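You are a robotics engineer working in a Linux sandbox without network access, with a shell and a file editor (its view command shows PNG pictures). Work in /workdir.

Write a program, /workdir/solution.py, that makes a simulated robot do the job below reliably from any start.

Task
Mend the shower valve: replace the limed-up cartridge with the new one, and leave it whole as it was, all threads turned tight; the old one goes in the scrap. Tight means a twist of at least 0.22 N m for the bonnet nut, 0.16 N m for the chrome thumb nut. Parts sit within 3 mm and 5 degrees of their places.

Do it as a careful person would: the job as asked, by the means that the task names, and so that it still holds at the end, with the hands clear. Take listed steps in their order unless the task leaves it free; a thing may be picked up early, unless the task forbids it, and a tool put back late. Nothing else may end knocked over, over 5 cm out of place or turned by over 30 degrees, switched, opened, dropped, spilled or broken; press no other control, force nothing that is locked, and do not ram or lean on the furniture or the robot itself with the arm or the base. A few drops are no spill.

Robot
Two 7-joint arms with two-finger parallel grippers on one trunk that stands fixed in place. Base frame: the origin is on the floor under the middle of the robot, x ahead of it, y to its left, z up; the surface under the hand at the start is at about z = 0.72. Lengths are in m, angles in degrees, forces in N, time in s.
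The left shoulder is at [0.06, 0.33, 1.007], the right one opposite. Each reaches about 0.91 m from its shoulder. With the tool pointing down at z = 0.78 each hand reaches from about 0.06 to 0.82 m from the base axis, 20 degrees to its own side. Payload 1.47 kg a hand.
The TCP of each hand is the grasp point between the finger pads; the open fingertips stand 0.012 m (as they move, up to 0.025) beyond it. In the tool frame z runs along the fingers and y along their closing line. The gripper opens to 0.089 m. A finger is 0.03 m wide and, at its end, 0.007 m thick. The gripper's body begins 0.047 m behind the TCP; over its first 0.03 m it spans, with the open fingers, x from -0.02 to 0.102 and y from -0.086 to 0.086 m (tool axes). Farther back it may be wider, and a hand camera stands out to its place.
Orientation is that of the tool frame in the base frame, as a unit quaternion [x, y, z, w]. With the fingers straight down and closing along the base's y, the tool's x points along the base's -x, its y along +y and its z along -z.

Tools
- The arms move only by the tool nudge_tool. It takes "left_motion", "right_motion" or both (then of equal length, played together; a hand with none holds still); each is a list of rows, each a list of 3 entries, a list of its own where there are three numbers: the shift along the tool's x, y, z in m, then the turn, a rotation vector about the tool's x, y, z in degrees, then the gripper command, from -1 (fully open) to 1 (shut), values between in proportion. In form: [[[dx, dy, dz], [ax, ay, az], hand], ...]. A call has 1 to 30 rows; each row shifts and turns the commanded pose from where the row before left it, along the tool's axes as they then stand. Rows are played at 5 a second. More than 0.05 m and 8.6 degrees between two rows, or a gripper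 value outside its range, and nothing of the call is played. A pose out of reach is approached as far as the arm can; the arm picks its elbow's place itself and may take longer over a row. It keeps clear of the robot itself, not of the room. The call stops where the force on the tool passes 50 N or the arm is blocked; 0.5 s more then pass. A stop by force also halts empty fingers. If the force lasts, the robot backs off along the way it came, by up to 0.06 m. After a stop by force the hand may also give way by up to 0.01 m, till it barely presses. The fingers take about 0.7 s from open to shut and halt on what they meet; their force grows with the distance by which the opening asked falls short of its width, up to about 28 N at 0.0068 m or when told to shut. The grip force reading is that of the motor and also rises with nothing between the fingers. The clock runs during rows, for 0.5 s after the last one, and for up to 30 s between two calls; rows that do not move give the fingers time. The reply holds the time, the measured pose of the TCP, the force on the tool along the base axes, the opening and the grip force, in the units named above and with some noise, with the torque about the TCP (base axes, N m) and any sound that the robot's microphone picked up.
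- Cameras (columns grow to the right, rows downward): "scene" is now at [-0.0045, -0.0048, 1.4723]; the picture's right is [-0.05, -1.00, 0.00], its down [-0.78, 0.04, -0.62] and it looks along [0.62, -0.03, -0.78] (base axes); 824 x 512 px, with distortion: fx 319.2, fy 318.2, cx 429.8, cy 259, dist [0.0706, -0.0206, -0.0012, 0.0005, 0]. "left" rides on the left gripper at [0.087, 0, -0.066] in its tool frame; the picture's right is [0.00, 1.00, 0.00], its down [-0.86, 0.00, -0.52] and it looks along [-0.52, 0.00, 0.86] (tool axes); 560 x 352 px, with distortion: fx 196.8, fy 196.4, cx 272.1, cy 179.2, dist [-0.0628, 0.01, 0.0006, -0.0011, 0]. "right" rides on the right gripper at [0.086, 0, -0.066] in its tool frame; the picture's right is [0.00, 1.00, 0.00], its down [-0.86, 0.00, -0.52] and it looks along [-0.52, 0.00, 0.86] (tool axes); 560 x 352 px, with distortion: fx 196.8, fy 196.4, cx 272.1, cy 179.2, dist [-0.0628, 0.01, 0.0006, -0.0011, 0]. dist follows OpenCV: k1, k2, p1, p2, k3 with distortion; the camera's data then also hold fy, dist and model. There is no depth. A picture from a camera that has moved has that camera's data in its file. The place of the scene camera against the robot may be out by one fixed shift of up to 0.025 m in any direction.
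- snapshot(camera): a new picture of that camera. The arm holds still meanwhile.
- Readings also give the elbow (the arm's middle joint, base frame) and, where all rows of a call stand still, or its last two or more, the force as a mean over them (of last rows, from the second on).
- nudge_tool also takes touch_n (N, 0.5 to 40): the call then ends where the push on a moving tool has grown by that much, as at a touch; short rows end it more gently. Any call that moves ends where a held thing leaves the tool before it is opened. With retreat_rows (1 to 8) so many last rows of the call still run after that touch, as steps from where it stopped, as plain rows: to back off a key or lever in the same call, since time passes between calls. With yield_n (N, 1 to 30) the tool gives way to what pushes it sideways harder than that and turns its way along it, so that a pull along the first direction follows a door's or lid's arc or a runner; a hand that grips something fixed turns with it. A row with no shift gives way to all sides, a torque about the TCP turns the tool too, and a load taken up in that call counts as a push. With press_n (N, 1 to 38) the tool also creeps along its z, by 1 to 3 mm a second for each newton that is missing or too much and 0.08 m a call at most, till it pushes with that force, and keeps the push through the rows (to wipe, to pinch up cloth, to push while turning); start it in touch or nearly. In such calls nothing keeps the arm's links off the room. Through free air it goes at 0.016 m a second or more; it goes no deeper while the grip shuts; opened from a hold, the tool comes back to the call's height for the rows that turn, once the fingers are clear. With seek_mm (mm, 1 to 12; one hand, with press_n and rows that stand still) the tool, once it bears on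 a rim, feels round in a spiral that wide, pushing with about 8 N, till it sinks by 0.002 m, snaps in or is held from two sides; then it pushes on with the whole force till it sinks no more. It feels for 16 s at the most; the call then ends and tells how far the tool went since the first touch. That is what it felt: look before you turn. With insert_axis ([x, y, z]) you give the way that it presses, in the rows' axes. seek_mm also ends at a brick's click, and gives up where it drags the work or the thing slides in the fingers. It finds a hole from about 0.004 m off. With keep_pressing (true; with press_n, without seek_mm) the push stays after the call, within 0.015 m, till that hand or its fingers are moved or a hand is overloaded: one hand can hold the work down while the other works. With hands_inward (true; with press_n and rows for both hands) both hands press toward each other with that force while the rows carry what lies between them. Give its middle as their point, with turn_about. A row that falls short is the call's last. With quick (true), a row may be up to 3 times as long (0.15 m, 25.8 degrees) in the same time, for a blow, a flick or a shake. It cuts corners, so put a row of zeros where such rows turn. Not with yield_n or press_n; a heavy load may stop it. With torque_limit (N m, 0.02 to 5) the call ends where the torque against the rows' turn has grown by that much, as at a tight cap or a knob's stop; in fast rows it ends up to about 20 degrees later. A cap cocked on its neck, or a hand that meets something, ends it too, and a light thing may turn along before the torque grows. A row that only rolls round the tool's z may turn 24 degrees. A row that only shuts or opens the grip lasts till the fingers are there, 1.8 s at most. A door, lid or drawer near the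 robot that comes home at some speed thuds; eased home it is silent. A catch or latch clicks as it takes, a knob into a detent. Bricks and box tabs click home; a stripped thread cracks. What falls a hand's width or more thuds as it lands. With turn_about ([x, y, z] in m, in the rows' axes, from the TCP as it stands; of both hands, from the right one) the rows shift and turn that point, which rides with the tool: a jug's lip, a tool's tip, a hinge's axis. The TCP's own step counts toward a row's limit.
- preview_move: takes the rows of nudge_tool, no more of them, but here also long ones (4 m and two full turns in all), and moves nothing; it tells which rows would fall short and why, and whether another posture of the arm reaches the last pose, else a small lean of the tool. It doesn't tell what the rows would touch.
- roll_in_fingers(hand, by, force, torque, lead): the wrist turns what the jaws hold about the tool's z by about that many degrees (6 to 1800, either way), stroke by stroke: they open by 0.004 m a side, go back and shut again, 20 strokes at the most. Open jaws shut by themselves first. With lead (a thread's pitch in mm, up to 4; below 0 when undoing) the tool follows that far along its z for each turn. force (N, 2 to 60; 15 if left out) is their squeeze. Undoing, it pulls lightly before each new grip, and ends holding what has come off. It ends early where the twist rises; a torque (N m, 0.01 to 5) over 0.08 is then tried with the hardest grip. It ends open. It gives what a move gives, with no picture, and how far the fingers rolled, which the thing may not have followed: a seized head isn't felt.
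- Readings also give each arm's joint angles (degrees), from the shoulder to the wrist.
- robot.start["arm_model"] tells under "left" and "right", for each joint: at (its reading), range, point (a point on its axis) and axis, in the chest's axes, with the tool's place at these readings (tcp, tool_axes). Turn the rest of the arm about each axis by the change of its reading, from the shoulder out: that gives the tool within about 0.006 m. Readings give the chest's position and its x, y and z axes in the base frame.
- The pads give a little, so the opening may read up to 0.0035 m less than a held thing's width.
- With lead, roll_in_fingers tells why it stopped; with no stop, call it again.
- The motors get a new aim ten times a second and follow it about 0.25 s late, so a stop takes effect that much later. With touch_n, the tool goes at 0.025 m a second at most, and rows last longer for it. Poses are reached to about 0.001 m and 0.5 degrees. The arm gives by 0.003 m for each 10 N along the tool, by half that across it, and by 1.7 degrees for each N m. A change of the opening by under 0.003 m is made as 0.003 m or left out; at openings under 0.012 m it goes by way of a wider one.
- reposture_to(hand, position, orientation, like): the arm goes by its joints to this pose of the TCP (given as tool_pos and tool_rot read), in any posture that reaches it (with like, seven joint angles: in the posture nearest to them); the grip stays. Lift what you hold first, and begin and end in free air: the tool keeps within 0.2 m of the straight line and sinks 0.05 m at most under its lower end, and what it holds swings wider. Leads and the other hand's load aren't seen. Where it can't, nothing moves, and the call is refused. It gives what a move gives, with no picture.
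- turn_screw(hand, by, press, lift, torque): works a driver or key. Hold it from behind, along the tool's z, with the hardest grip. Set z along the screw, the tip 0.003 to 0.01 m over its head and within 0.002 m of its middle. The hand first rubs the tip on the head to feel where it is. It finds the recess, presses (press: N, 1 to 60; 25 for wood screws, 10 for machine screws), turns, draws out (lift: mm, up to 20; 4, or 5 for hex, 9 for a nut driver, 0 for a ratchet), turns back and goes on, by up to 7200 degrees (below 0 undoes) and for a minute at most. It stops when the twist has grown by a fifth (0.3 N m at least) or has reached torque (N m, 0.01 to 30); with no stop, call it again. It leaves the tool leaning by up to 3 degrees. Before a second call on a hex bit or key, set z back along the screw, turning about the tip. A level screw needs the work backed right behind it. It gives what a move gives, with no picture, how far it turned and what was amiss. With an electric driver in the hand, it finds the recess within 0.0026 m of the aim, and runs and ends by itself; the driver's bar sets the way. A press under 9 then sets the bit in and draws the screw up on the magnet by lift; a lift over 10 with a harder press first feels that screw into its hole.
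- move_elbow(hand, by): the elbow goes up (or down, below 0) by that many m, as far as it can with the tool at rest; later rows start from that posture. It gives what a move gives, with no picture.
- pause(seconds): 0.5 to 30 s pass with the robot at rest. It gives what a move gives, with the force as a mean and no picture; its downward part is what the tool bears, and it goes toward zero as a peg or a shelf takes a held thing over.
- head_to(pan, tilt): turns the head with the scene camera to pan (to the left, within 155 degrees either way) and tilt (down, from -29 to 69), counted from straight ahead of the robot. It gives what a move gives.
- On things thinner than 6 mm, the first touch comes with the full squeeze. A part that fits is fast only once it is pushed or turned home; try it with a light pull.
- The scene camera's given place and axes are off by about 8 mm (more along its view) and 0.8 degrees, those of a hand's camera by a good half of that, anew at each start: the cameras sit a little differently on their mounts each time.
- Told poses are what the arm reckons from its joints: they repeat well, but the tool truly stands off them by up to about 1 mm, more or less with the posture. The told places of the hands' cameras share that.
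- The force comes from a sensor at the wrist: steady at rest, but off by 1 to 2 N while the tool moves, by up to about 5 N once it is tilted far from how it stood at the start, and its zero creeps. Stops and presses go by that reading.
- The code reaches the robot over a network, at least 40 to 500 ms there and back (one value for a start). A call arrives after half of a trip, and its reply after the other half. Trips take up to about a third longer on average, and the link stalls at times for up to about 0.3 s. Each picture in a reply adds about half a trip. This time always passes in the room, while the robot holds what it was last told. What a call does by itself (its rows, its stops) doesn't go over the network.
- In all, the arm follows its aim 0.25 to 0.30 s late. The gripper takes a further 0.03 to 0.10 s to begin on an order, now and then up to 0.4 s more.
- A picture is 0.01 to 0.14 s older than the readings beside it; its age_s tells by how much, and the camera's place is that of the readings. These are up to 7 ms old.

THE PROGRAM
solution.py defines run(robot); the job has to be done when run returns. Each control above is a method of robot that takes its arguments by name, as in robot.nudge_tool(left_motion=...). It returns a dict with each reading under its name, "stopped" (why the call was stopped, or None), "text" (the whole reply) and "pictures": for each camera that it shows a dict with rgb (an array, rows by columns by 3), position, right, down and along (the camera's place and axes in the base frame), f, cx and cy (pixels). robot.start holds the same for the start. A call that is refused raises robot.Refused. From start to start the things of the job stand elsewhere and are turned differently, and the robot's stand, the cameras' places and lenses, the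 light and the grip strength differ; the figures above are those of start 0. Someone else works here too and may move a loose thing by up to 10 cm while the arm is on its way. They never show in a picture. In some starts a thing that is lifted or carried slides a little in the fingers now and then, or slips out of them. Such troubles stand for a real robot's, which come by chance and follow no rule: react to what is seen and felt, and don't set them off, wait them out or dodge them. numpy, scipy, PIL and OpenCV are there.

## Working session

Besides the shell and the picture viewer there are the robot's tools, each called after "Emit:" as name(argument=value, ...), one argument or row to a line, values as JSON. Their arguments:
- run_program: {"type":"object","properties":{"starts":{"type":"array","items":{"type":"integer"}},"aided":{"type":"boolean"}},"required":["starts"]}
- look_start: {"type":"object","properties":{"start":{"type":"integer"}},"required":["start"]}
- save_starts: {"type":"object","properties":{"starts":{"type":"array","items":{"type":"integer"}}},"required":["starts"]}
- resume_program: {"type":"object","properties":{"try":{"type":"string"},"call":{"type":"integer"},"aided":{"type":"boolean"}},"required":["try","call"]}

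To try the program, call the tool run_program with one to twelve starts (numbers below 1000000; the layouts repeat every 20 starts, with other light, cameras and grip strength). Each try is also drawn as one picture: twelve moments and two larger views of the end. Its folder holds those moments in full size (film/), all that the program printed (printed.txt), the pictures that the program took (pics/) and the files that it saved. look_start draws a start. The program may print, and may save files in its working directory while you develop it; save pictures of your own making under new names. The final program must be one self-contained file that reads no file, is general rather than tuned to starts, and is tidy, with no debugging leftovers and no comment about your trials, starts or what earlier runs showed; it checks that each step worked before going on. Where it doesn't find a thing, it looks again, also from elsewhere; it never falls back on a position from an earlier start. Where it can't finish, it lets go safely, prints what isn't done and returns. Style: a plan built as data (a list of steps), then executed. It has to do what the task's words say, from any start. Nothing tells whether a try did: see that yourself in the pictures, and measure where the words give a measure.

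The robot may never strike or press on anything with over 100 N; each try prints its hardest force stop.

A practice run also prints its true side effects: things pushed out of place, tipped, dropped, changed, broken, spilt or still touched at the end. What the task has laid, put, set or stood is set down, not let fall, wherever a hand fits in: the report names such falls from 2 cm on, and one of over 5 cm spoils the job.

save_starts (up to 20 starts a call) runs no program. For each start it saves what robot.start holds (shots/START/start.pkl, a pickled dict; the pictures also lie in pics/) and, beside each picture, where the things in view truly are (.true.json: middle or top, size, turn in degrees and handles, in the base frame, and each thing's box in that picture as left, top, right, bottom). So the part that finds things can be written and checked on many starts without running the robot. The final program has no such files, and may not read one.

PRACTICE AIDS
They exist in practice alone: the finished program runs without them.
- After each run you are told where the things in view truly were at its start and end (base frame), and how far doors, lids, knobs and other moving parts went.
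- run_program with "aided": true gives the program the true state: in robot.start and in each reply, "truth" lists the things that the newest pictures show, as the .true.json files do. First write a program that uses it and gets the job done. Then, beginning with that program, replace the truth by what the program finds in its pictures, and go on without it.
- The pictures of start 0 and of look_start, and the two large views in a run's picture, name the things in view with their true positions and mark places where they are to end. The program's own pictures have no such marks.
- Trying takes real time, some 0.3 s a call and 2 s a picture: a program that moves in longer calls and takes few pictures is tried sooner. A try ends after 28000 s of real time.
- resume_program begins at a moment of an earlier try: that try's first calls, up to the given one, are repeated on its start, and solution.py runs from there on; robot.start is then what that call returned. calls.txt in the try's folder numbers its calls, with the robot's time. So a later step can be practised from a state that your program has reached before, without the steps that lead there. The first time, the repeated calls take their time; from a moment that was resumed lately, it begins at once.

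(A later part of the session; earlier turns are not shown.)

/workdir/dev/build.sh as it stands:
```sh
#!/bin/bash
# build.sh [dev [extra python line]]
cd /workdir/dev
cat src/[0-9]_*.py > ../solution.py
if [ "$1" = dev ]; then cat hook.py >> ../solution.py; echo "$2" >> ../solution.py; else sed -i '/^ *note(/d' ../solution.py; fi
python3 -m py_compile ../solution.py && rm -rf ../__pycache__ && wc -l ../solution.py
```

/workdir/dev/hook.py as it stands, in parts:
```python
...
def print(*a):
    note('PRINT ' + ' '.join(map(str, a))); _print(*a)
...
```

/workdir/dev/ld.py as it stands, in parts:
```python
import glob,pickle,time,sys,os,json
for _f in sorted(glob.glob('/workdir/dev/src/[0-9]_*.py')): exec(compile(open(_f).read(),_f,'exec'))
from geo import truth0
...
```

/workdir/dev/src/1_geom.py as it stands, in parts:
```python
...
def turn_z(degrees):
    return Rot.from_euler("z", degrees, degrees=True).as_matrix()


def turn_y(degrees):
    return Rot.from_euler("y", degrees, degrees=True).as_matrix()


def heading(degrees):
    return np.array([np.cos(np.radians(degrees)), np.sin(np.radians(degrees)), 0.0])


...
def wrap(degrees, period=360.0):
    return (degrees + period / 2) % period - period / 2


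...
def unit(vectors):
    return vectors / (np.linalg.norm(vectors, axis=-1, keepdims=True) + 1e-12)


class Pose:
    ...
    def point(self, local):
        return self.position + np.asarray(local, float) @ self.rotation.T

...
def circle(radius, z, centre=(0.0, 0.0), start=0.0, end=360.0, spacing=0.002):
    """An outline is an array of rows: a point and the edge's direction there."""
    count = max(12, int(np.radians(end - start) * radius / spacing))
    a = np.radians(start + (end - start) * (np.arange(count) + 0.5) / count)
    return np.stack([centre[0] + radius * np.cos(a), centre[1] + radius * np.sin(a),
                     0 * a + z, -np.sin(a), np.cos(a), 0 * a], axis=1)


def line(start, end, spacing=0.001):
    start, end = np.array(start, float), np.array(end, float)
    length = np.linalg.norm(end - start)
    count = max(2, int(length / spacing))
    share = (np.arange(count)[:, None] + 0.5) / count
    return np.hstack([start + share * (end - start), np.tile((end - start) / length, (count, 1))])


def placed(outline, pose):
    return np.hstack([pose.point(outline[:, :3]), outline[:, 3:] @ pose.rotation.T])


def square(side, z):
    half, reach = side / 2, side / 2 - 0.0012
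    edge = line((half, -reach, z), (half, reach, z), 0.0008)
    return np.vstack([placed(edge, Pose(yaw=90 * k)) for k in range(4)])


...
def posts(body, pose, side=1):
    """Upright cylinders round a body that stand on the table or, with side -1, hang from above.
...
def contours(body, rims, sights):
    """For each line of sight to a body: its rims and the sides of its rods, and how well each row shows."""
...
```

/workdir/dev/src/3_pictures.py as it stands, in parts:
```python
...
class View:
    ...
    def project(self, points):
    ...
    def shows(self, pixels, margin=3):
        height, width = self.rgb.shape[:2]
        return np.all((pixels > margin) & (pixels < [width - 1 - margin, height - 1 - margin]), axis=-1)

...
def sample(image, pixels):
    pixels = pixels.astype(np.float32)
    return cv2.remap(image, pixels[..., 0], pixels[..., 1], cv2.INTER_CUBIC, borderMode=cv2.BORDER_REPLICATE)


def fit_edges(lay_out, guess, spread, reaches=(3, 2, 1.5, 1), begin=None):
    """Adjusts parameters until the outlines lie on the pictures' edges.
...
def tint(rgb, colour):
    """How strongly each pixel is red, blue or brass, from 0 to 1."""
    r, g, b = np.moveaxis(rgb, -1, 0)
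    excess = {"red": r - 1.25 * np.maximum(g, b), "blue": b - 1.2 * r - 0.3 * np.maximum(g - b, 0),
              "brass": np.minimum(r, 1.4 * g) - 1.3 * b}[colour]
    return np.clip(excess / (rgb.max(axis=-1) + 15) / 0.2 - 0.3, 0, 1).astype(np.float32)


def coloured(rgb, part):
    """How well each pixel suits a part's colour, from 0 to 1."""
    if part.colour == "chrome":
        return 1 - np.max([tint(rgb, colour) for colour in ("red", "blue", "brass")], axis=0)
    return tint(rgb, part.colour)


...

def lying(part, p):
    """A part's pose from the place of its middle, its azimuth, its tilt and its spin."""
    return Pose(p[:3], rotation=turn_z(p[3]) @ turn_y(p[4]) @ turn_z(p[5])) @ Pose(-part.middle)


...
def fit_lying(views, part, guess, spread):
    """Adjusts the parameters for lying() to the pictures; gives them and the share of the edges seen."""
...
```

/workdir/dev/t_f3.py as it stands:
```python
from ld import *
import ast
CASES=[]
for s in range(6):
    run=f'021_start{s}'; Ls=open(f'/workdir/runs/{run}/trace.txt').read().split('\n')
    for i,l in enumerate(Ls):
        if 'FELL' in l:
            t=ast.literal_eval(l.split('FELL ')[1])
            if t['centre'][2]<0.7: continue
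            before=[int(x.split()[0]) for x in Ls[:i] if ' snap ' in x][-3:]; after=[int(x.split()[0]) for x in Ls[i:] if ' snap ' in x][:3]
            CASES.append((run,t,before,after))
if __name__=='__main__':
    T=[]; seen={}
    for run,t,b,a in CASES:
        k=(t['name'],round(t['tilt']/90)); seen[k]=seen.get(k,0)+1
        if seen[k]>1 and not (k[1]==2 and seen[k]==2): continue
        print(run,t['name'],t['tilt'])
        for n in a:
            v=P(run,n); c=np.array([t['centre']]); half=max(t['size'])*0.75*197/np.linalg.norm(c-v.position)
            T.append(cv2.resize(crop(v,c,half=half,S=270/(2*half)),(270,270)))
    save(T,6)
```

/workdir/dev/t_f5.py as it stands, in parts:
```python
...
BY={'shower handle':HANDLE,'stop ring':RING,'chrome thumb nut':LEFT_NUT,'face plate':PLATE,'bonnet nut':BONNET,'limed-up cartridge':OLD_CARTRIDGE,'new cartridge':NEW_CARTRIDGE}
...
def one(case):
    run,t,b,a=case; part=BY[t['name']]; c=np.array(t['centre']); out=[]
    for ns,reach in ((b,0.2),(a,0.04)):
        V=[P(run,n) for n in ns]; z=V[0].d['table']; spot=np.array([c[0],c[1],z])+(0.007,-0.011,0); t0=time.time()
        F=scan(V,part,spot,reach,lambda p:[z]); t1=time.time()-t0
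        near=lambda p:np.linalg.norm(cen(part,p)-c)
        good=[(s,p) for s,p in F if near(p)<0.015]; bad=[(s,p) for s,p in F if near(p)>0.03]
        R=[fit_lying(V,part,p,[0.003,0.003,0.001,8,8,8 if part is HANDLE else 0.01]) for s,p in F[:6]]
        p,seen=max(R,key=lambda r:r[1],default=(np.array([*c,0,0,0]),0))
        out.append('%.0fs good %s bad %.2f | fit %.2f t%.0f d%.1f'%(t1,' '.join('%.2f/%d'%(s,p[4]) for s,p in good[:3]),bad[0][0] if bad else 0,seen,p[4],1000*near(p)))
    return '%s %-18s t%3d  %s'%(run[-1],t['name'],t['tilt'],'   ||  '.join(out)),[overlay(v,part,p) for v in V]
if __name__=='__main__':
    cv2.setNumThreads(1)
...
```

View /workdir/pics/a.png

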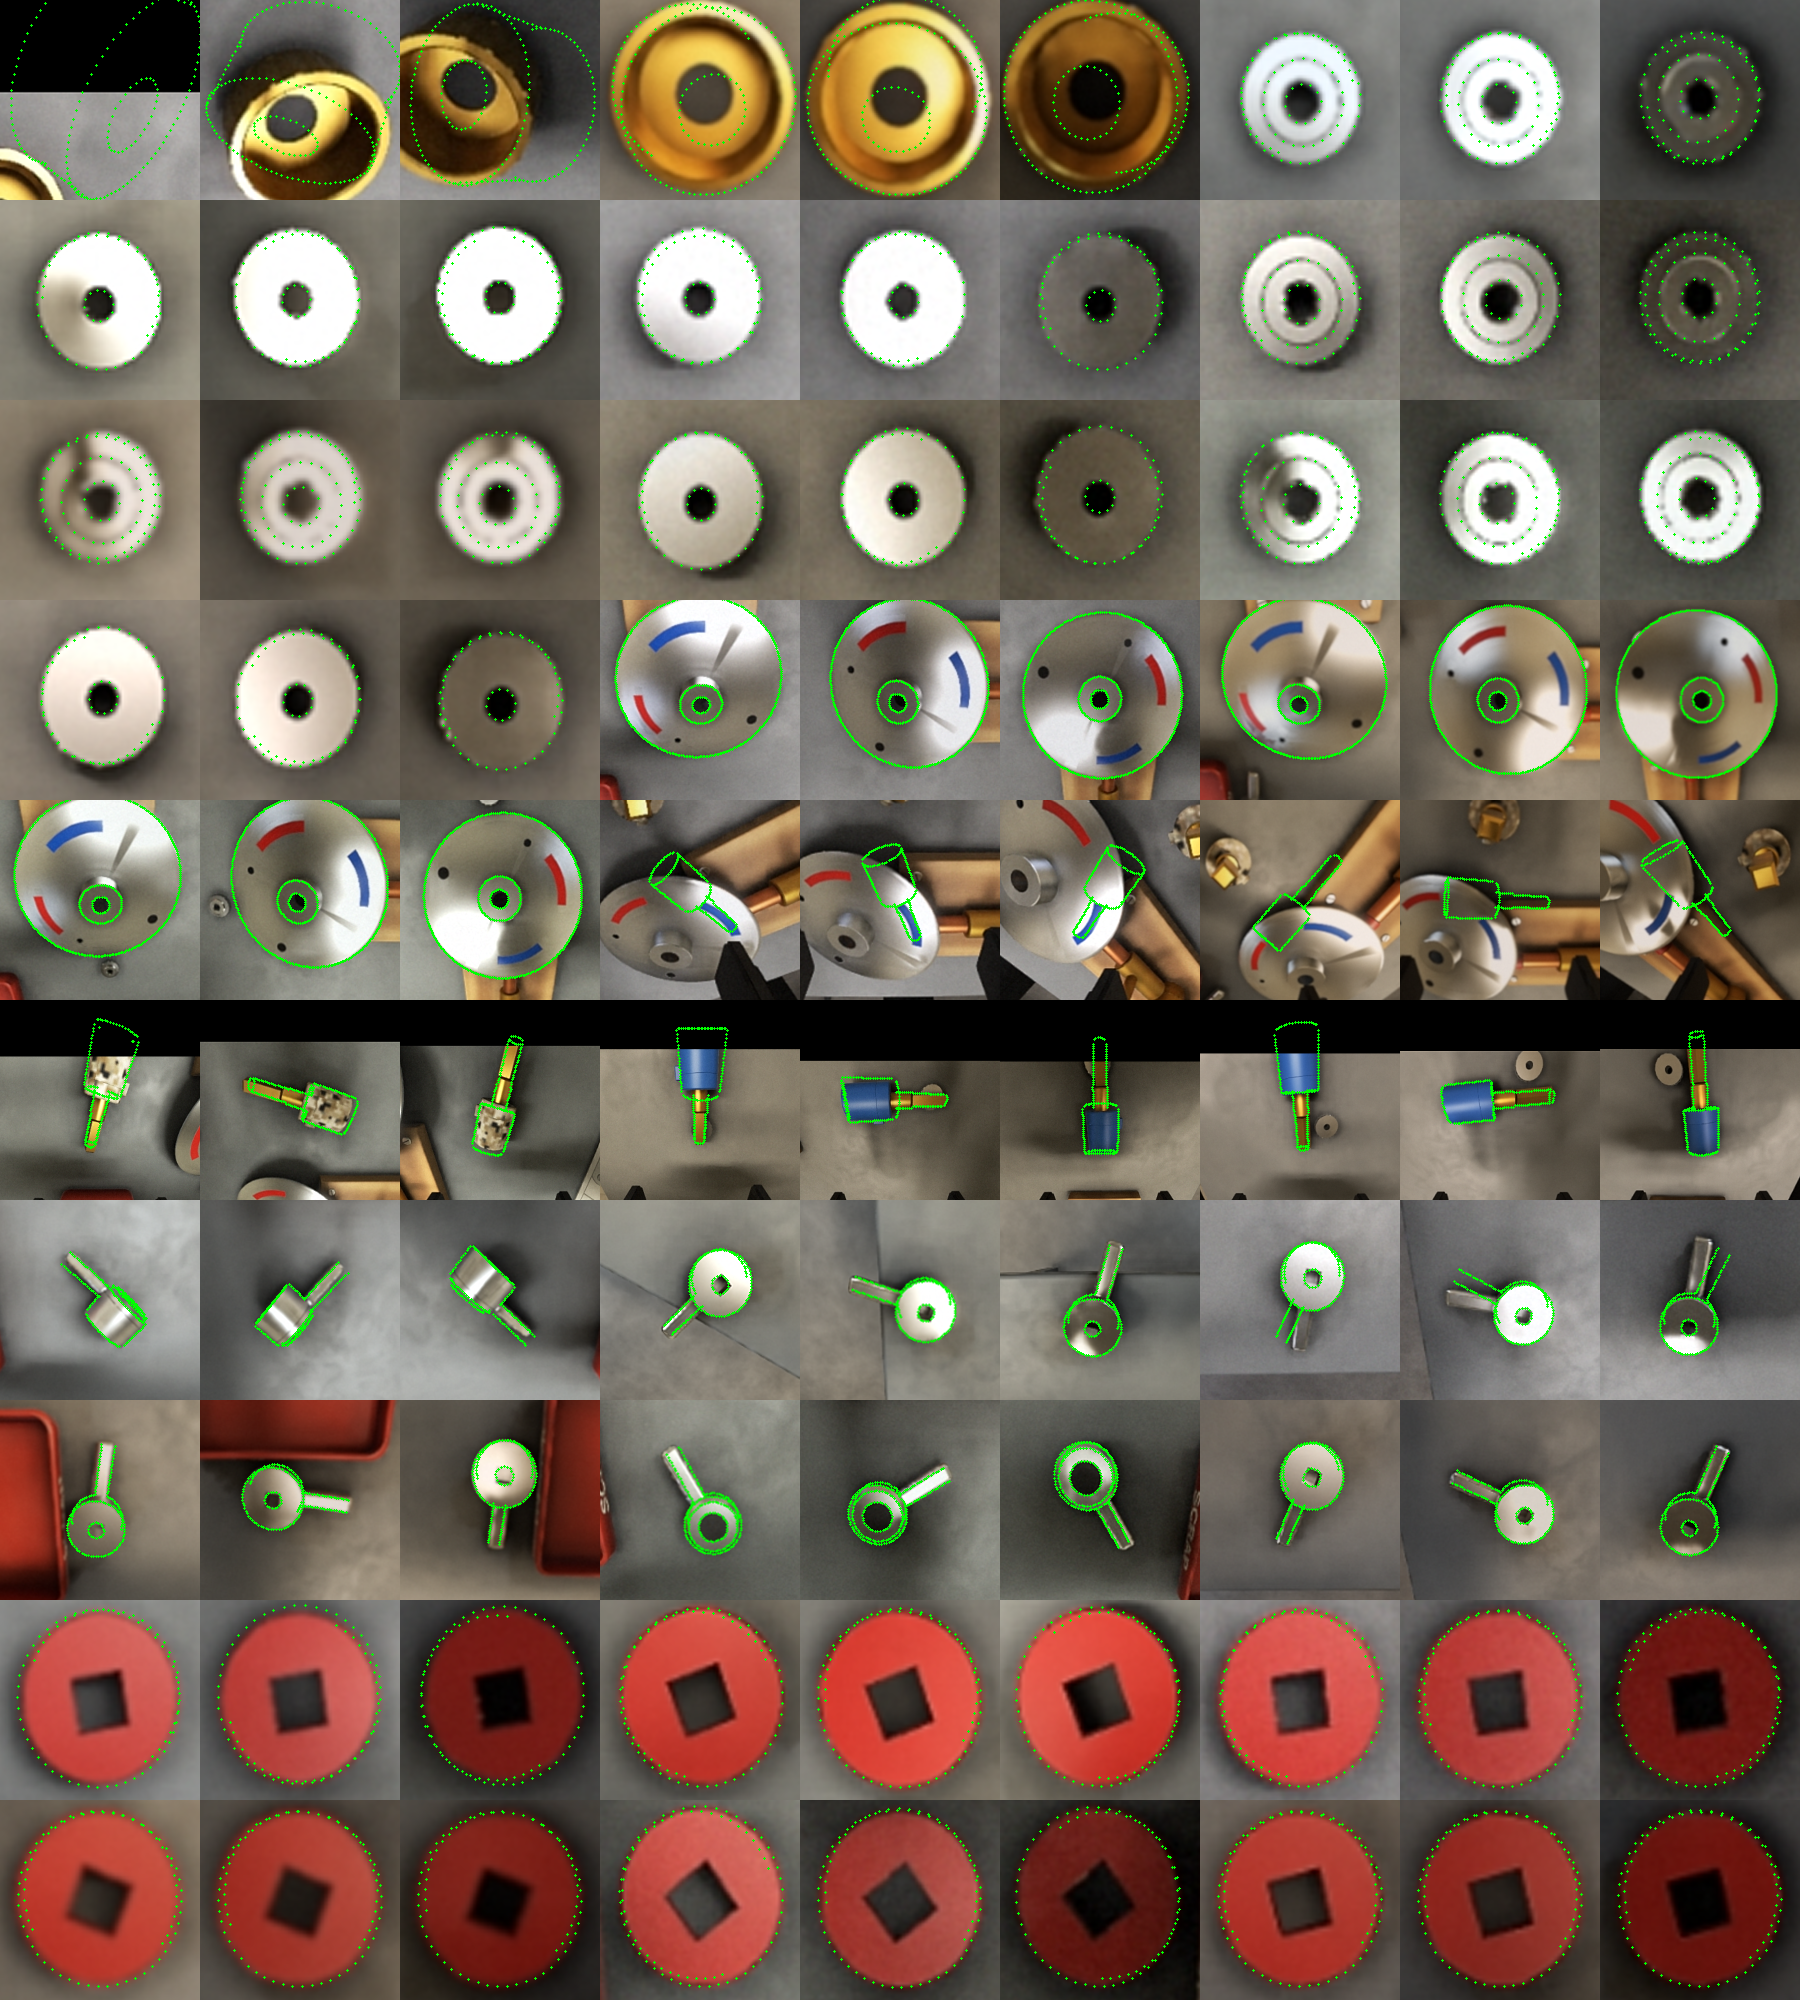

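```bash
cd /workdir/dev; cat > src/2_parts.py <<'E'


# ---------------------------------------------------------------- the valve and its parts

ALL_ROUND = tuple(range(0, 360, 15))


@dataclass(frozen=True)
class Thread:
    pitch: float    # mm
    length: float   # from where it catches to where it is home
    tight: float    # the twist asked for, N m


@dataclass(frozen=True)
class Clasp:
    """A way to grip a fallen part: the jaws touch it along two lines that run with its axis."""
    centre: tuple
    width: float
    length: float
    yaws: tuple = ALL_ROUND


@dataclass(frozen=True, eq=False)
class Part:
    name: str
    hand: str
    seat: tuple                 # its place in the valve's frame
    entry: float                # the height of its underside where it first meets the valve
    aside: tuple                # where it is best put down, in the valve's frame
    width: float                # across the grip
    hold: float                 # the height of the TCP in the grip
    colour: str
    body: list                  # rods, the main one first
    rounds: list                # radius and height of circular edges, the top face's outer one first
    lower_rounds: list          # those that show when it has fallen over
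    clasps: list
    tilts: tuple = (0, 20, 45, 70, 90, 110, 135, 160, 180)      # at which it may come to rest
    spins: tuple = (0,)                                         # about its own axis, where that matters
    marks: list = field(default_factory=list)                   # edges that show how it is turned
    top: list = None            # edges that show between the fingers, if not all of these do
    period: float = 360.0       # the turn after which it looks the same
    grips: tuple = ALL_ROUND    # the hand's yaws against it
    thread: Thread = None

    @property
    def height(self):
        return max(end[2] for _, end, _ in self.body)

    @property
    def radius(self):
        return max(np.hypot(x, y) + radius for (x, y, _), _, radius in self.body)

    @property
    def middle(self):
        return np.mean(self.body[0][:2], axis=0)

    @property
    def span(self):
        """How far it reaches from its middle."""
        return max(self.radius, self.height - self.middle[2])

    @property
    def outline(self):
        return np.vstack([circle(r, z, spacing=max(0.002, r / 14)) for r, z in self.rounds] + self.marks)

    @property
    def rims(self):
        return np.vstack([circle(r, z) for r, z in self.rounds + self.lower_rounds])

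    def bottom(self, pose):
        """The height of its lowest point."""
        return posts(self.body, pose, -1)[:, 2].min()


ARC_RADIUS = 0.0615     # of the red and blue arcs on the face plate, 45 degrees to either side of x
FACE_HEIGHT = 0.087     # of that face over the table
BOARD_HEIGHT = 0.02


def plate_marks():
    marks = [circle(0.0057, 0.003, (-0.0647, 0.0), spacing=0.0015)]
    for side in (1, -1):
        marks += [circle(radius, 0.003, start=45 * side - 21, end=45 * side + 21) for radius in (0.0573, 0.0658)]
        marks += [line(*(heading(side * end) * radius + (0, 0, 0.003) for radius in (0.0588, 0.0643)))
                  for end in (22, 68)]
    return marks


def lug_marks():
    sides = [line((-0.0184, y, 0.0355), (-0.021, y, 0.0355), 0.0004) for y in (0.0036, -0.0036)]
    return sides + [line((-0.0215, -0.003, 0.0355), (-0.0215, 0.003, 0.0355), 0.0003)]


def lever_marks():
    sides = [line((-0.026, y, 0.025), (-0.058, y, 0.025), 0.002) for y in (0.004, -0.004)]
    return sides + [line((-0.06, -0.003, 0.025), (-0.06, 0.003, 0.025))]


HANDLE = Part(
    "handle", "left", seat=(0, 0, 0.115), entry=0.136, aside=(-0.04, 0.41), width=0.044, hold=0.026, colour="chrome",
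    body=[rod(0.022, 0, 0.027), rod(0.0185, 0.027, 0.0304)]
    + [((-0.06, y, 0.021), (-0.022, y, 0.021), 0.0038) for y in (0.0022, -0.0022)],
    rounds=[(0.0185, 0.0302), (0.0109, 0.0304)], lower_rounds=[(0.022, 0.027), (0.022, 0), (0.006, 0)],
    clasps=[Clasp((0, 0, 0.0135), 0.044, 0.027, (0, 180)), Clasp((-0.02, 0, 0.021), 0.083, 0.007, (90, 270))],
    tilts=(0, 20, 90, 160, 180), spins=(0, 74, 180, -74), marks=lever_marks(),
    grips=(0, 15, 30, 150, 165, 180, 195, 210, 330, 345))
RING = Part(
    "stop ring", "left", seat=(0, 0, 0.104), entry=0.136, aside=(0.045, 0.42), width=0.032, hold=0.0265, colour="red",
    body=[rod(0.016, 0, 0.011)], rounds=[(0.016, 0.011)], lower_rounds=[(0.016, 0)],
    clasps=[Clasp((0, 0, 0.0055), 0.032, 0.011)], tilts=(0, 20, 45, 70, 90), marks=[square(0.0108, 0.011)], period=90)
LEFT_NUT = Part(
    "left thumb nut", "left", seat=(0, 0.06, 0.087), entry=0.099, aside=(-0.04, 0.50), width=0.024, hold=0.0265,
    colour="chrome", body=[rod(0.012, 0.005, 0.014), rod(0.0078, 0, 0.005)],
    rounds=[(0.012, 0.014), (0.0028, 0.014)], lower_rounds=[(0.012, 0.005), (0.0078, 0), (0.0035, 0)],
    clasps=[Clasp((0, 0, 0.0095), 0.024, 0.009)], thread=Thread(pitch=1.0, length=0.006, tight=0.16))
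RIGHT_NUT = replace(LEFT_NUT, name="right thumb nut", hand="right", seat=(0, -0.06, 0.087), aside=(0.0, -0.26))
PLATE = Part(
    "face plate", "left", seat=(0, 0, 0.084), entry=0.136, aside=(-0.01, 0.26), width=0.040, hold=0.030,
    colour="chrome", body=[rod(0.020, 0.003, 0.020), rod(0.0814, 0, 0.003)],
    rounds=[(0.020, 0.020), (0.0814, 0.003), (0.0085, 0.020)], lower_rounds=[],
    clasps=[Clasp((0, 0, 0.0115), 0.040, 0.017)], tilts=(0, 8, 16, 24, 32, 40), marks=plate_marks(),
    top=[circle(0.020, 0.020), circle(0.0085, 0.020)])
BONNET = Part(
    "bonnet nut", "left", seat=(0, 0, 0.0545), entry=0.136, aside=(0.045, 0.51), width=0.053, hold=0.038,
    colour="brass", body=[rod(0.0262, 0, 0.029)],
    rounds=[(0.0262, 0.029), (0.010, 0.029)], lower_rounds=[(0.0262, 0), (0.022, 0)],
    clasps=[Clasp((0, 0, 0.0145), 0.053, 0.029)], thread=Thread(pitch=1.5, length=0.0045, tight=0.22))
NEW_CARTRIDGE = Part(
    "new cartridge", "right", seat=(0, 0, 0.036), entry=0.080, aside=(0.0, -0.28), width=0.010, hold=0.095,
    colour="blue", body=[rod(0.0174, 0, 0.0425), rod(0.007, 0.0425, 0.063), rod(0.006, 0.063, 0.1)],
    rounds=[(0.0174, 0.0425)], lower_rounds=[(0.0174, 0), (0.006, 0.1)],
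    clasps=[Clasp((0, 0, 0.084), 0.012, 0.028)], tilts=(0, 15, 50, 65, 78, 90, 100, 110),
    marks=[square(0.010, 0.098)] + lug_marks(), top=[square(0.008, 0.100), circle(0.0174, 0.0425, spacing=0.004)],
    grips=(0, 90, 180, 270))
OLD_CARTRIDGE = replace(NEW_CARTRIDGE, name="old cartridge", hand="left", colour="mottled", aside=(0.0, 0.26))
AS_FOUND = (OLD_CARTRIDGE, BONNET, PLATE, LEFT_NUT, RIGHT_NUT, RING, HANDLE)

VALVE_BODY = ([rod(0.027, 0, 0.075), rod(0.008, 0, 0.099, y=0.06), rod(0.008, 0, 0.099, y=-0.06),
               ((0, -0.12, 0.035), (0, 0.12, 0.035), 0.018)]
              + [rod(0.035, 0, BOARD_HEIGHT, x, y) for x in (-0.028, 0.028) for y in np.linspace(-0.113, 0.113, 7)])
TRAY_SIZE = (0.11, 0.15)
TRAY_FLOOR = 0.004
TRAY_BODY = [rod(0.035, 0, 0.03, x, y) for x in (-0.028, 0.028) for y in (-0.048, 0.0, 0.048)]
E
python3 - <<'E'
p='src/3_pictures.py'; s=open(p).read()
s=s.replace('''    if part.colour == "chrome":
        return 1 - np.max([tint(rgb, colour) for colour in ("red", "blue", "brass")], axis=0)
    return tint(rgb, part.colour)
''','''    foreign = {"chrome": ("red", "blue", "brass"), "mottled": ("red", "blue")}.get(part.colour)
    return 1 - np.max([tint(rgb, colour) for colour in foreign], axis=0) if foreign else tint(rgb, part.colour)
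''')
a=s.index('def lying(')
s=s[:a].rstrip()+'\n'
open(p,'w').write(s)
open('src/3b_fallen.py','w').write('''

# ---------------------------------------------------------------- parts that have fallen

def lying(part, p):
    """A part's pose from a lie: the place of its middle, its azimuth, its tilt and its spin."""
    return Pose(p[:3], rotation=turn_z(p[3]) @ turn_y(p[4]) @ turn_z(p[5])) @ Pose(-part.middle)


def ways_to_lie(part, step):
    """Lies of a part on a floor at the origin, so close together that its edges move by about a step."""
    lies = []
    for tilt in part.tilts:
        lever = part.span * (1.0 if len(part.spins) > 1 else np.sin(np.radians(tilt)))
        azimuths = np.linspace(0, 360, int(1 + 5 * lever / step), endpoint=False)
        for spin in part.spins if tilt % 180 else (0,):
            height = -part.bottom(lying(part, [0, 0, 0, 0, tilt, spin]))
            lies += [(0, 0, height, azimuth, tilt, spin) for azimuth in azimuths]
    return np.array(lies)


def edge_layers(view, blur):
    """Eight pictures that tell, from -1 to 1, how clearly an edge runs in each of eight directions."""
    dx, dy = (cv2.GaussianBlur(slope, (0, 0), blur) for slope in view.slopes)
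    xx, yy, xy = (np.mean(a * b, axis=-1) for a, b in ((dx, dx), (dy, dy), (dx, dy)))
    angles = np.arange(8)[:, None, None] * np.pi / 4
    layers = ((yy - xx) * np.cos(angles) - 2 * xy * np.sin(angles)) / (xx + yy + 4.0 / (1 + blur ** 2))
    layers[:, [0, -1]] = layers[:, :, [0, -1]] = 0
    return layers.astype(np.float32)


def match_lies(view, layers, part, rotations, middles, shifts):
    """How well a part's contours lie on a picture's edges: a row for each shift, a column for each lie."""
    edges, showing = contours(part.body, part.rims, unit(view.position - middles[0]) @ rotations)
    share = np.cumsum(showing, axis=1) / showing.sum(axis=1, keepdims=True)
    chosen = np.argmax(share[:, None] > np.linspace(0.01, 0.99, 50)[:, None], axis=2)
    edges = np.take_along_axis(edges, chosen[..., None], axis=1)
    points = middles[:, None] + (edges[..., :3] - part.middle) @ rotations.transpose(0, 2, 1)
    pixels = view.project(points)
    along = view.project(points + 1e-4 * edges[..., 3:] @ rotations.transpose(0, 2, 1)) - pixels
    layer = np.round(np.arctan2(along[..., 1], along[..., 0]) * 8 / np.pi).astype(int) % 8
    at = pixels + (view.project(middles + shifts[:, None]) - view.project(middles))[:, :, None] + 0.5
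    u, v = (np.clip(at[..., k], 0, layers.shape[2 - k] - 1).astype(int) for k in (0, 1))
    return layers[layer, v, u].mean(axis=-1)


def scan(views, part, spot, reach, floors):
    """Tries a part in all the ways it may lie, tile by tile round a spot; gives (score, lie) pairs.

    floors(place) lists the heights on which it may rest about there."""
    step = 0.0013 + part.span / 16
    lies = ways_to_lie(part, step)
    rotations = np.array([lying(part, lie).rotation for lie in lies])
    maps = []
    for view in views:
        scale = view.picture["f"] / (view.position[2] - spot[2])
        layers, patch = edge_layers(view, 0.3 * step * scale), (int(2 * part.body[0][2] * scale),) * 2
        cues = np.dstack([cv2.blur(cue, patch) for cue in (layers.max(axis=0), coloured(view.rgb, part))])
        maps.append((view, layers, cues))

    tile, found = step * np.array(list(product(np.arange(-4.5, 5), np.arange(-4.5, 5), [0]))), []
    offsets = 10 * step * np.arange(-round(reach / step / 10), round(reach / step / 10) + 1)
    for x, y in product(spot[0] + offsets, spot[1] + offsets):
        for floor in floors((x, y)):
            here = lies + (x, y, floor, 0, 0, 0)
            places = (np.median(here[:, :3], axis=0) + tile)[None]
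            seeing = [m for m in maps if m[0].shows(m[0].project(places)).mean() > 0.5]
            if len(seeing) < 2:
                continue
            busy, hue = np.mean([sample(cues, view.project(places))[0] for view, _, cues in seeing], axis=0).T
            worth = (busy > 0.2) & (hue > 0.25)
            if worth.any():
                score = sum(match_lies(view, layers, part, rotations, here[:, :3], tile[worth])
                            for view, layers, _ in seeing)
                score *= np.minimum(0.5 + hue[worth], 1)[:, None] / (len(seeing) + 0.5)
                for tilt in part.tilts:
                    shift, lie = np.unravel_index(np.argmax(score * (lies[:, 4] == tilt)), score.shape)
                    found.append((score[shift, lie], here[lie] + [*tile[worth][shift], 0, 0, 0]))
    return sorted(found, key=lambda sighting: -sighting[0])


def fit_lie(views, part, lie):
    """Adjusts a lie to the pictures; gives it and the share of the part's edges that was seen."""
    guess, spread = lie, (0.003, 0.003, 0.001, 8, 8, 8 if len(part.spins) > 1 else 0.01)
    for reaches in ((6, 4, 3), (2, 1.5, 1)):
        outlines, rotation = [], lying(part, lie).rotation
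        for view in views:
            edges, showing = contours(part.body, part.rims, unit(view.position - lie[:3])[None] @ rotation)
            outlines.append((view, edges[showing > 0.5]))
        lie, seen = fit_edges(lambda p: [(view, placed(edges, lying(part, p))) for view, edges in outlines],
                              guess, spread, reaches, lie)
    return lie, seen
''')
E
sed -i 's#src/\[0-9\]_\*.py#$(ls src/[0-9]*.py | LC_ALL=C sort)#' build.sh; sed -i "s#src/\[0-9\]_\*.py#src/[0-9]*.py#" ld.py; mv src/3_pictures.py src/3a_pictures.py; cat build.sh
python3 - <<'E'
s=open('/workdir/dev/t_f5.py').read()
s=s.replace("R=[fit_lying(V,part,p,[0.003,0.003,0.001,8,8,8 if part is HANDLE else 0.01]) for s,p in F[:6]]","R=[fit_lie(V,part,p) for s,p in F[:10]]")
s=s.replace("for ns,reach in ((b,0.2),(a,0.04)):","for ns,reach in ((a+b,0.03),):")
s=s.replace("'%.0fs good %s bad %.2f | fit %.2f t%.0f d%.1f'%(t1,","'%.0fs good %s bad %.2f | fit %.2f t%.0f d%.1f | other %.2f'%(t1,").replace("1000*near(p)))","1000*near(p),max([s for q,s in R if abs(abs(wrap(q[4]))-abs(wrap(p[4])))>35],default=0)))").replace("for v in V]\n","for v in V[:3]]\n")
open('/workdir/dev/t_f5.py','w').write(s)
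E
OMP_NUM_THREADS=1 OPENBLAS_NUM_THREADS=1 timeout 570 python3 t_f5.py
```

```text
#!/bin/bash
# build.sh [dev [extra python line]]
cd /workdir/dev
cat $(ls src/[0-9]*.py | LC_ALL=C sort) > ../solution.py
if [ "$1" = dev ]; then cat hook.py >> ../solution.py; echo "$2" >> ../solution.py; else sed -i '/^ *note(/d' ../solution.py; fi
python3 -m py_compile ../solution.py && rm -rf ../__pycache__ && wc -l ../solution.py
2 bonnet nut         t180  1s good 0.46/180 0.41/160 0.40/0 bad 0.10 | fit 0.35 t162 d5.1 | other 0.31
3 bonnet nut         t180  1s good 0.69/180 0.67/0 0.67/160 bad 0.18 | fit 0.48 t165 d5.6 | other 0.43
0 chrome thumb nut   t180  1s good 0.63/20 0.59/160 0.58/20 bad 0.10 | fit 0.53 t173 d1.8 | other 0.51
1 chrome thumb nut   t  0  1s good 0.84/0 0.76/20 0.71/20 bad 0.13 | fit 0.87 t8 d1.9 | other 0.58
2 chrome thumb nut   t  0  1s good 0.71/20 0.67/0 0.63/20 bad 0.11 | fit 0.74 t6 d1.3 | other 0.50
2 chrome thumb nut   t180  1s good 0.71/0 0.70/20 0.66/180 bad 0.08 | fit 0.73 t178 d2.4 | other 0.69
3 chrome thumb nut   t180  1s good 0.59/20 0.59/0 0.58/20 bad 0.04 | fit 0.54 t176 d0.9 | other 0.47
3 chrome thumb nut   t  0  1s good 0.77/20 0.74/0 0.62/45 bad 0.12 | fit 0.64 t6 d1.3 | other 0.46
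4 chrome thumb nut   t180  1s good 0.70/0 0.66/180 0.62/20 bad 0.07 | fit 0.65 t175 d0.7 | other 0.52
4 chrome thumb nut   t  0  1s good 0.77/20 0.77/0 0.63/20 bad 0.13 | fit 0.66 t5 d0.8 | other 0.47
2 face plate         t 17  0s good 0.57/16 0.48/24 0.46/8 bad 0.38 | fit 0.65 t17 d0.6 | other 0.00
3 face plate         t 15  0s good 0.51/16 0.48/8 0.41/24 bad 0.24 | fit 0.72 t16 d0.7 | other 0.00
4 face plate         t 17  0s good 0.53/16 0.46/24 0.43/8 bad 0.33 | fit 0.69 t18 d0.5 | other 0.00
2 limed-up cartridge t  0  1s good 0.26/50 0.24/65 0.24/0 bad 0.29 | fit 0.54 t-2 d1.3 | other 0.28
3 limed-up cartridge t  0  1s good 0.26/15 0.23/0 0.18/50 bad 0.19 | fit 0.48 t-1 d3.0 | other 0.17
4 limed-up cartridge t 90  1s good 0.39/100 0.38/90 0.35/78 bad 0.27 | fit 0.55 t89 d2.7 | other 0.30
3 new cartridge      t 89  0s good 0.22/110 0.19/100 0.18/90 bad 0.16 | fit 0.37 t101 d7.7 | other 0.24
4 new cartridge      t 90  0s good 0.24/110 0.21/100 0.17/90 bad 0.30 | fit 0.42 t83 d7.7 | other 0.21
0 shower handle      t 90  11s good 0.42/90 0.36/180 0.36/0 bad 0.27 | fit 0.59 t87 d2.6 | other 0.29
1 shower handle      t180  10s good 0.60/180 0.53/0 0.47/160 bad 0.32 | fit 0.49 t179 d1.3 | other 0.32
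2 shower handle      t180  12s good 0.51/180 0.48/160 0.48/20 bad 0.32 | fit 0.66 t176 d0.4 | other 0.38
3 shower handle      t180  9s good 0.50/180 0.42/0 0.39/20 bad 0.38 | fit 0.49 t179 d1.6 | other 0.29
4 shower handle      t  0  12s good 0.59/0 0.51/20 0.51/20 bad 0.31 | fit 0.68 t0 d0.8 | other 0.53
5 shower handle      t180  11s good 0.50/180 0.46/160 0.45/0 bad 0.31 | fit 0.71 t179 d1.2 | other 0.45
0 stop ring          t180  0s good 0.85/0 0.82/20 0.77/20 bad 0.00 | fit 0.79 t6 d3.6 | other 0.00
1 stop ring          t180  0s good 0.83/20 0.82/20 0.81/0 bad 0.00 | fit 0.86 t9 d2.0 | other 0.34
2 stop ring          t180  0s good 0.84/0 0.82/20 0.79/20 bad 0.00 | fit 0.79 t-2 d0.5 | other 0.39
3 stop ring          t180  0s good 0.80/0 0.80/0 0.79/20 bad 0.00 | fit 0.82 t-0 d1.0 | other 0.30
4 stop ring          t180  1s good 0.80/0 0.76/20 0.64/20 bad 0.37 | fit 0.71 t-4 d0.5 | other 0.33
5 stop ring          t180  0s good 0.84/0 0.81/20 0.79/20 bad 0.00 | fit 0.86 t5 d3.2 | other 0.36
```

```bash
cd /workdir/dev; cat > t_f6.py <<'E'
from t_f5 import *
def dims(name,tilt,init):
    part=BY[name]
    for run,t,b,a in CASES:
        if t['name']!=name or t['tilt']!=tilt: continue
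        V=[P(run,n) for n in a+b]; z=V[0].d['table']; c=np.array(t['centre'])
        if run.endswith('2') and 'bonnet' in name: V=[V[0]]+V[3:]
        if part is HANDLE: 
            F=scan(V,part,np.array([c[0],c[1],z]),0.04,lambda p:[z]); c=fit_lie(V,part,F[0][1])[0][:3]
        def lay(p):
            o=np.vstack([circle(p[2+2*k],z+p[3+2*k],p[:2],spacing=r/8) for k,(r,_) in enumerate(init)]); return [(v,o) for v in V]
        g=[c[0],c[1]]+[x for r in init for x in r]
        f,seen=fit_edges(lay,g,[0.002,0.002]+[0.001]*(2*len(init)),(2,1.5,1.5,1))
        print(name,run[-1],(f[2:]*1000).round(1),round(seen,2))
dims('chrome thumb nut',180,[(0.012,0.009),(0.0078,0.014),(0.0033,0.014)])
dims('chrome thumb nut',0,[(0.012,0.014),(0.0028,0.014)])
dims('bonnet nut',180,[(0.0262,0.029),(0.022,0.029),(0.010,0.002)])
dims('shower handle',180,[(0.022,0.030)])
E
python3 t_f6.py
```

```text
Traceback (most recent call last):
  File "/workdir/dev/t_f6.py", line 15, in <module>
    dims('chrome thumb nut',180,[(0.012,0.009),(0.0078,0.014),(0.0033,0.014)])
    ~~~~^^^^^^^^^^^^^^^^^^^^^^^^^^^^^^^^^^^^^^^^^^^^^^^^^^^^^^^^^^^^^^^^^^^^^^
  File "/workdir/dev/t_f6.py", line 13, in dims
    f,seen=fit_edges(lay,g,[0.002,0.002]+[0.001]*(2*len(init)),(2,1.5,1.5,1))
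           ~~~~~~~~~^^^^^^^^^^^^^^^^^^^^^^^^^^^^^^^^^^^^^^^^^^^^^^^^^^^^^^^^^
  File "/workdir/dev/src/3a_pictures.py", line 93, in fit_edges
    miss = misses(scaled)
  File "/workdir/dev/src/3a_pictures.py", line 86, in misses
    return np.concatenate([np.sum((view.project(outline[:, :3]) - edge) * normal, axis=1)
                                   ~~~~~~~~~~~~~~~~~~~~~~~~~~~~~^~~~~~
ValueError: operands could not be broadcast together with shapes (149,2) (150,2) 
```

```bash
cd /workdir/dev; sed -i 's#spacing=r/8)#spacing=p[2+2*k]/8)#' t_f6.py; python3 t_f6.py
```

```text
chrome thumb nut 0 [12.1  9.1  8.3 13.4  3.6 13.1] 0.66
chrome thumb nut 2 [12.1  8.7  8.1 15.5  3.5 13.7] 0.78
chrome thumb nut 3 [12.1  8.3  8.4 13.6  3.4 13.5] 0.66
chrome thumb nut 4 [12.   8.9  8.2 14.6  3.7 13.7] 0.75
chrome thumb nut 1 [12.1 13.2  3.  13.6] 0.99
chrome thumb nut 2 [12.  14.2  3.1 14. ] 0.92
chrome thumb nut 3 [12.  13.5  3.1 14. ] 0.79
chrome thumb nut 4 [12.  13.4  3.  13.8] 0.83
bonnet nut 2 [27.1 28.8 23.  27.4 10.3  2.8] 0.75
bonnet nut 3 [27.2 28.4 23.1 28.5 10.   2.5] 0.81
shower handle 1 [21.9 28.9] 0.7
shower handle 2 [21.9 28.8] 0.86
shower handle 3 [21.9 29.5] 0.64
shower handle 5 [21.8 28.9] 0.93
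```

```bash
cd /workdir/dev; python3 - <<'E'
p='src/2_parts.py'; s=open(p).read()
s=s.replace('rod(0.0078, 0, 0.005)','rod(0.0082, 0, 0.005)').replace('(0.0078, 0), (0.0035, 0)','(0.0082, 0), (0.0035, 0)')
s=s.replace('body=[rod(0.0262, 0, 0.029)]','body=[rod(0.0266, 0, 0.029)]').replace('lower_rounds=[(0.0262, 0), (0.022, 0)]','lower_rounds=[(0.0271, 0), (0.023, 0)]')
open(p,'w').write(s)
p='src/3b_fallen.py'; s=open(p).read()
a=s.index('def fit_lie(')
s=s[:a]+'''def fit_lie(views, part, guess):
    """Adjusts a lie to the pictures; gives it and the share of the part's edges that was seen."""
    lie, spread = guess, np.array([0.003, 0.003, 0.001, 8, 8, 8 if len(part.spins) > 1 else 0.01])
    for reaches in ((5, 3), (3, 2), (1.5, 1)):
        if np.radians(abs(wrap(lie[4], 180))) * part.radius < 0.002:
            lie = guess = np.array([*lie[:4], 180 * round(lie[4] / 180), lie[5]])
            spread[4] = 0.01
        outlines, rotation = [], lying(part, lie).rotation
        for view in views:
            edges, showing = contours(part.body, part.rims, unit(view.position - lie[:3])[None] @ rotation)
            outlines.append((view, edges[showing > 0.5]))
        lie, seen = fit_edges(lambda p: [(view, placed(edges, lying(part, p))) for view, edges in outlines],
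                              guess, spread, reaches, lie)
    return lie, seen
'''
open(p,'w').write(s)
E
sed -i 's/((a+b,0.03),)/((a+b,0.035),)/' t_f5.py; OMP_NUM_THREADS=1 OPENBLAS_NUM_THREADS=1 timeout 570 python3 t_f5.py
```

```text
2 bonnet nut         t180  1s good 0.48/180 0.42/160 0.41/0 bad 0.10 | fit 0.47 t180 d1.9 | other 0.35
3 bonnet nut         t180  1s good 0.71/180 0.68/160 0.67/0 bad 0.18 | fit 0.63 t180 d1.5 | other 0.41
0 chrome thumb nut   t180  2s good 0.63/20 0.58/0 0.58/160 bad 0.22 | fit 0.47 t-0 d2.3 | other 0.47
1 chrome thumb nut   t  0  2s good 0.84/0 0.76/20 0.70/20 bad 0.15 | fit 0.74 t0 d0.6 | other 0.53
2 chrome thumb nut   t  0  2s good 0.71/20 0.67/0 0.62/20 bad 0.24 | fit 0.67 t0 d1.0 | other 0.47
2 chrome thumb nut   t180  2s good 0.71/0 0.70/20 0.68/180 bad 0.10 | fit 0.72 t180 d1.8 | other 0.69
3 chrome thumb nut   t180  1s good 0.62/0 0.59/20 0.57/20 bad 0.11 | fit 0.56 t180 d0.8 | other 0.50
3 chrome thumb nut   t  0  2s good 0.77/20 0.75/0 0.62/20 bad 0.13 | fit 0.57 t18 d3.7 | other 0.36
4 chrome thumb nut   t180  2s good 0.70/0 0.67/180 0.62/20 bad 0.10 | fit 0.61 t180 d0.1 | other 0.52
4 chrome thumb nut   t  0  1s good 0.77/20 0.77/0 0.63/20 bad 0.13 | fit 0.59 t-0 d0.2 | other 0.41
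2 face plate         t 17  1s good 0.57/16 0.48/24 0.46/8 bad 0.38 | fit 0.65 t17 d0.6 | other 0.00
3 face plate         t 15  1s good 0.51/16 0.48/8 0.41/24 bad 0.24 | fit 0.72 t16 d0.7 | other 0.00
4 face plate         t 17  1s good 0.53/16 0.46/24 0.43/8 bad 0.33 | fit 0.68 t18 d0.6 | other 0.00
2 limed-up cartridge t  0  3s good 0.26/50 0.24/65 0.24/0 bad 0.47 | fit 0.37 t106 d123.2 | other 0.33
3 limed-up cartridge t  0  3s good 0.26/15 0.23/0 0.18/50 bad 0.31 | fit 0.25 t88 d112.2 | other 0.10
4 limed-up cartridge t 90  3s good 0.39/100 0.38/90 0.35/78 bad 0.30 | fit 0.55 t88 d3.3 | other 0.16
3 new cartridge      t 89  1s good 0.51/100 0.43/110 0.42/90 bad 0.33 | fit 0.59 t87 d3.0 | other 0.23
4 new cartridge      t 90  1s good 0.48/100 0.46/90 0.39/110 bad 0.33 | fit 0.58 t92 d1.3 | other 0.23
0 shower handle      t 90  10s good 0.42/90 0.36/180 0.36/0 bad 0.27 | fit 0.59 t87 d2.6 | other 0.28
1 shower handle      t180  9s good 0.60/180 0.53/0 0.47/160 bad 0.32 | fit 0.49 t180 d1.4 | other 0.32
2 shower handle      t180  11s good 0.51/180 0.48/160 0.48/20 bad 0.32 | fit 0.66 t176 d0.4 | other 0.37
3 shower handle      t180  7s good 0.50/180 0.42/0 0.39/20 bad 0.38 | fit 0.48 t180 d1.6 | other 0.30
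4 shower handle      t  0  10s good 0.59/0 0.51/20 0.51/20 bad 0.31 | fit 0.68 t0 d0.8 | other 0.53
5 shower handle      t180  11s good 0.50/180 0.46/160 0.45/0 bad 0.31 | fit 0.71 t180 d1.5 | other 0.45
0 stop ring          t180  0s good 0.85/0 0.82/20 0.77/20 bad 0.00 | fit 0.77 t9 d4.5 | other 0.00
1 stop ring          t180  0s good 0.83/20 0.82/20 0.81/0 bad 0.00 | fit 0.73 t0 d0.3 | other 0.34
2 stop ring          t180  0s good 0.84/0 0.82/20 0.79/20 bad 0.00 | fit 0.78 t-0 d0.8 | other 0.39
3 stop ring          t180  1s good 0.80/0 0.80/0 0.79/20 bad 0.45 | fit 0.81 t0 d1.0 | other 0.37
4 stop ring          t180  1s good 0.80/0 0.76/20 0.64/20 bad 0.41 | fit 0.62 t0 d0.7 | other 0.33
5 stop ring          t180  0s good 0.84/0 0.81/20 0.79/20 bad 0.00 | fit 0.85 t0 d1.3 | other 0.35
```

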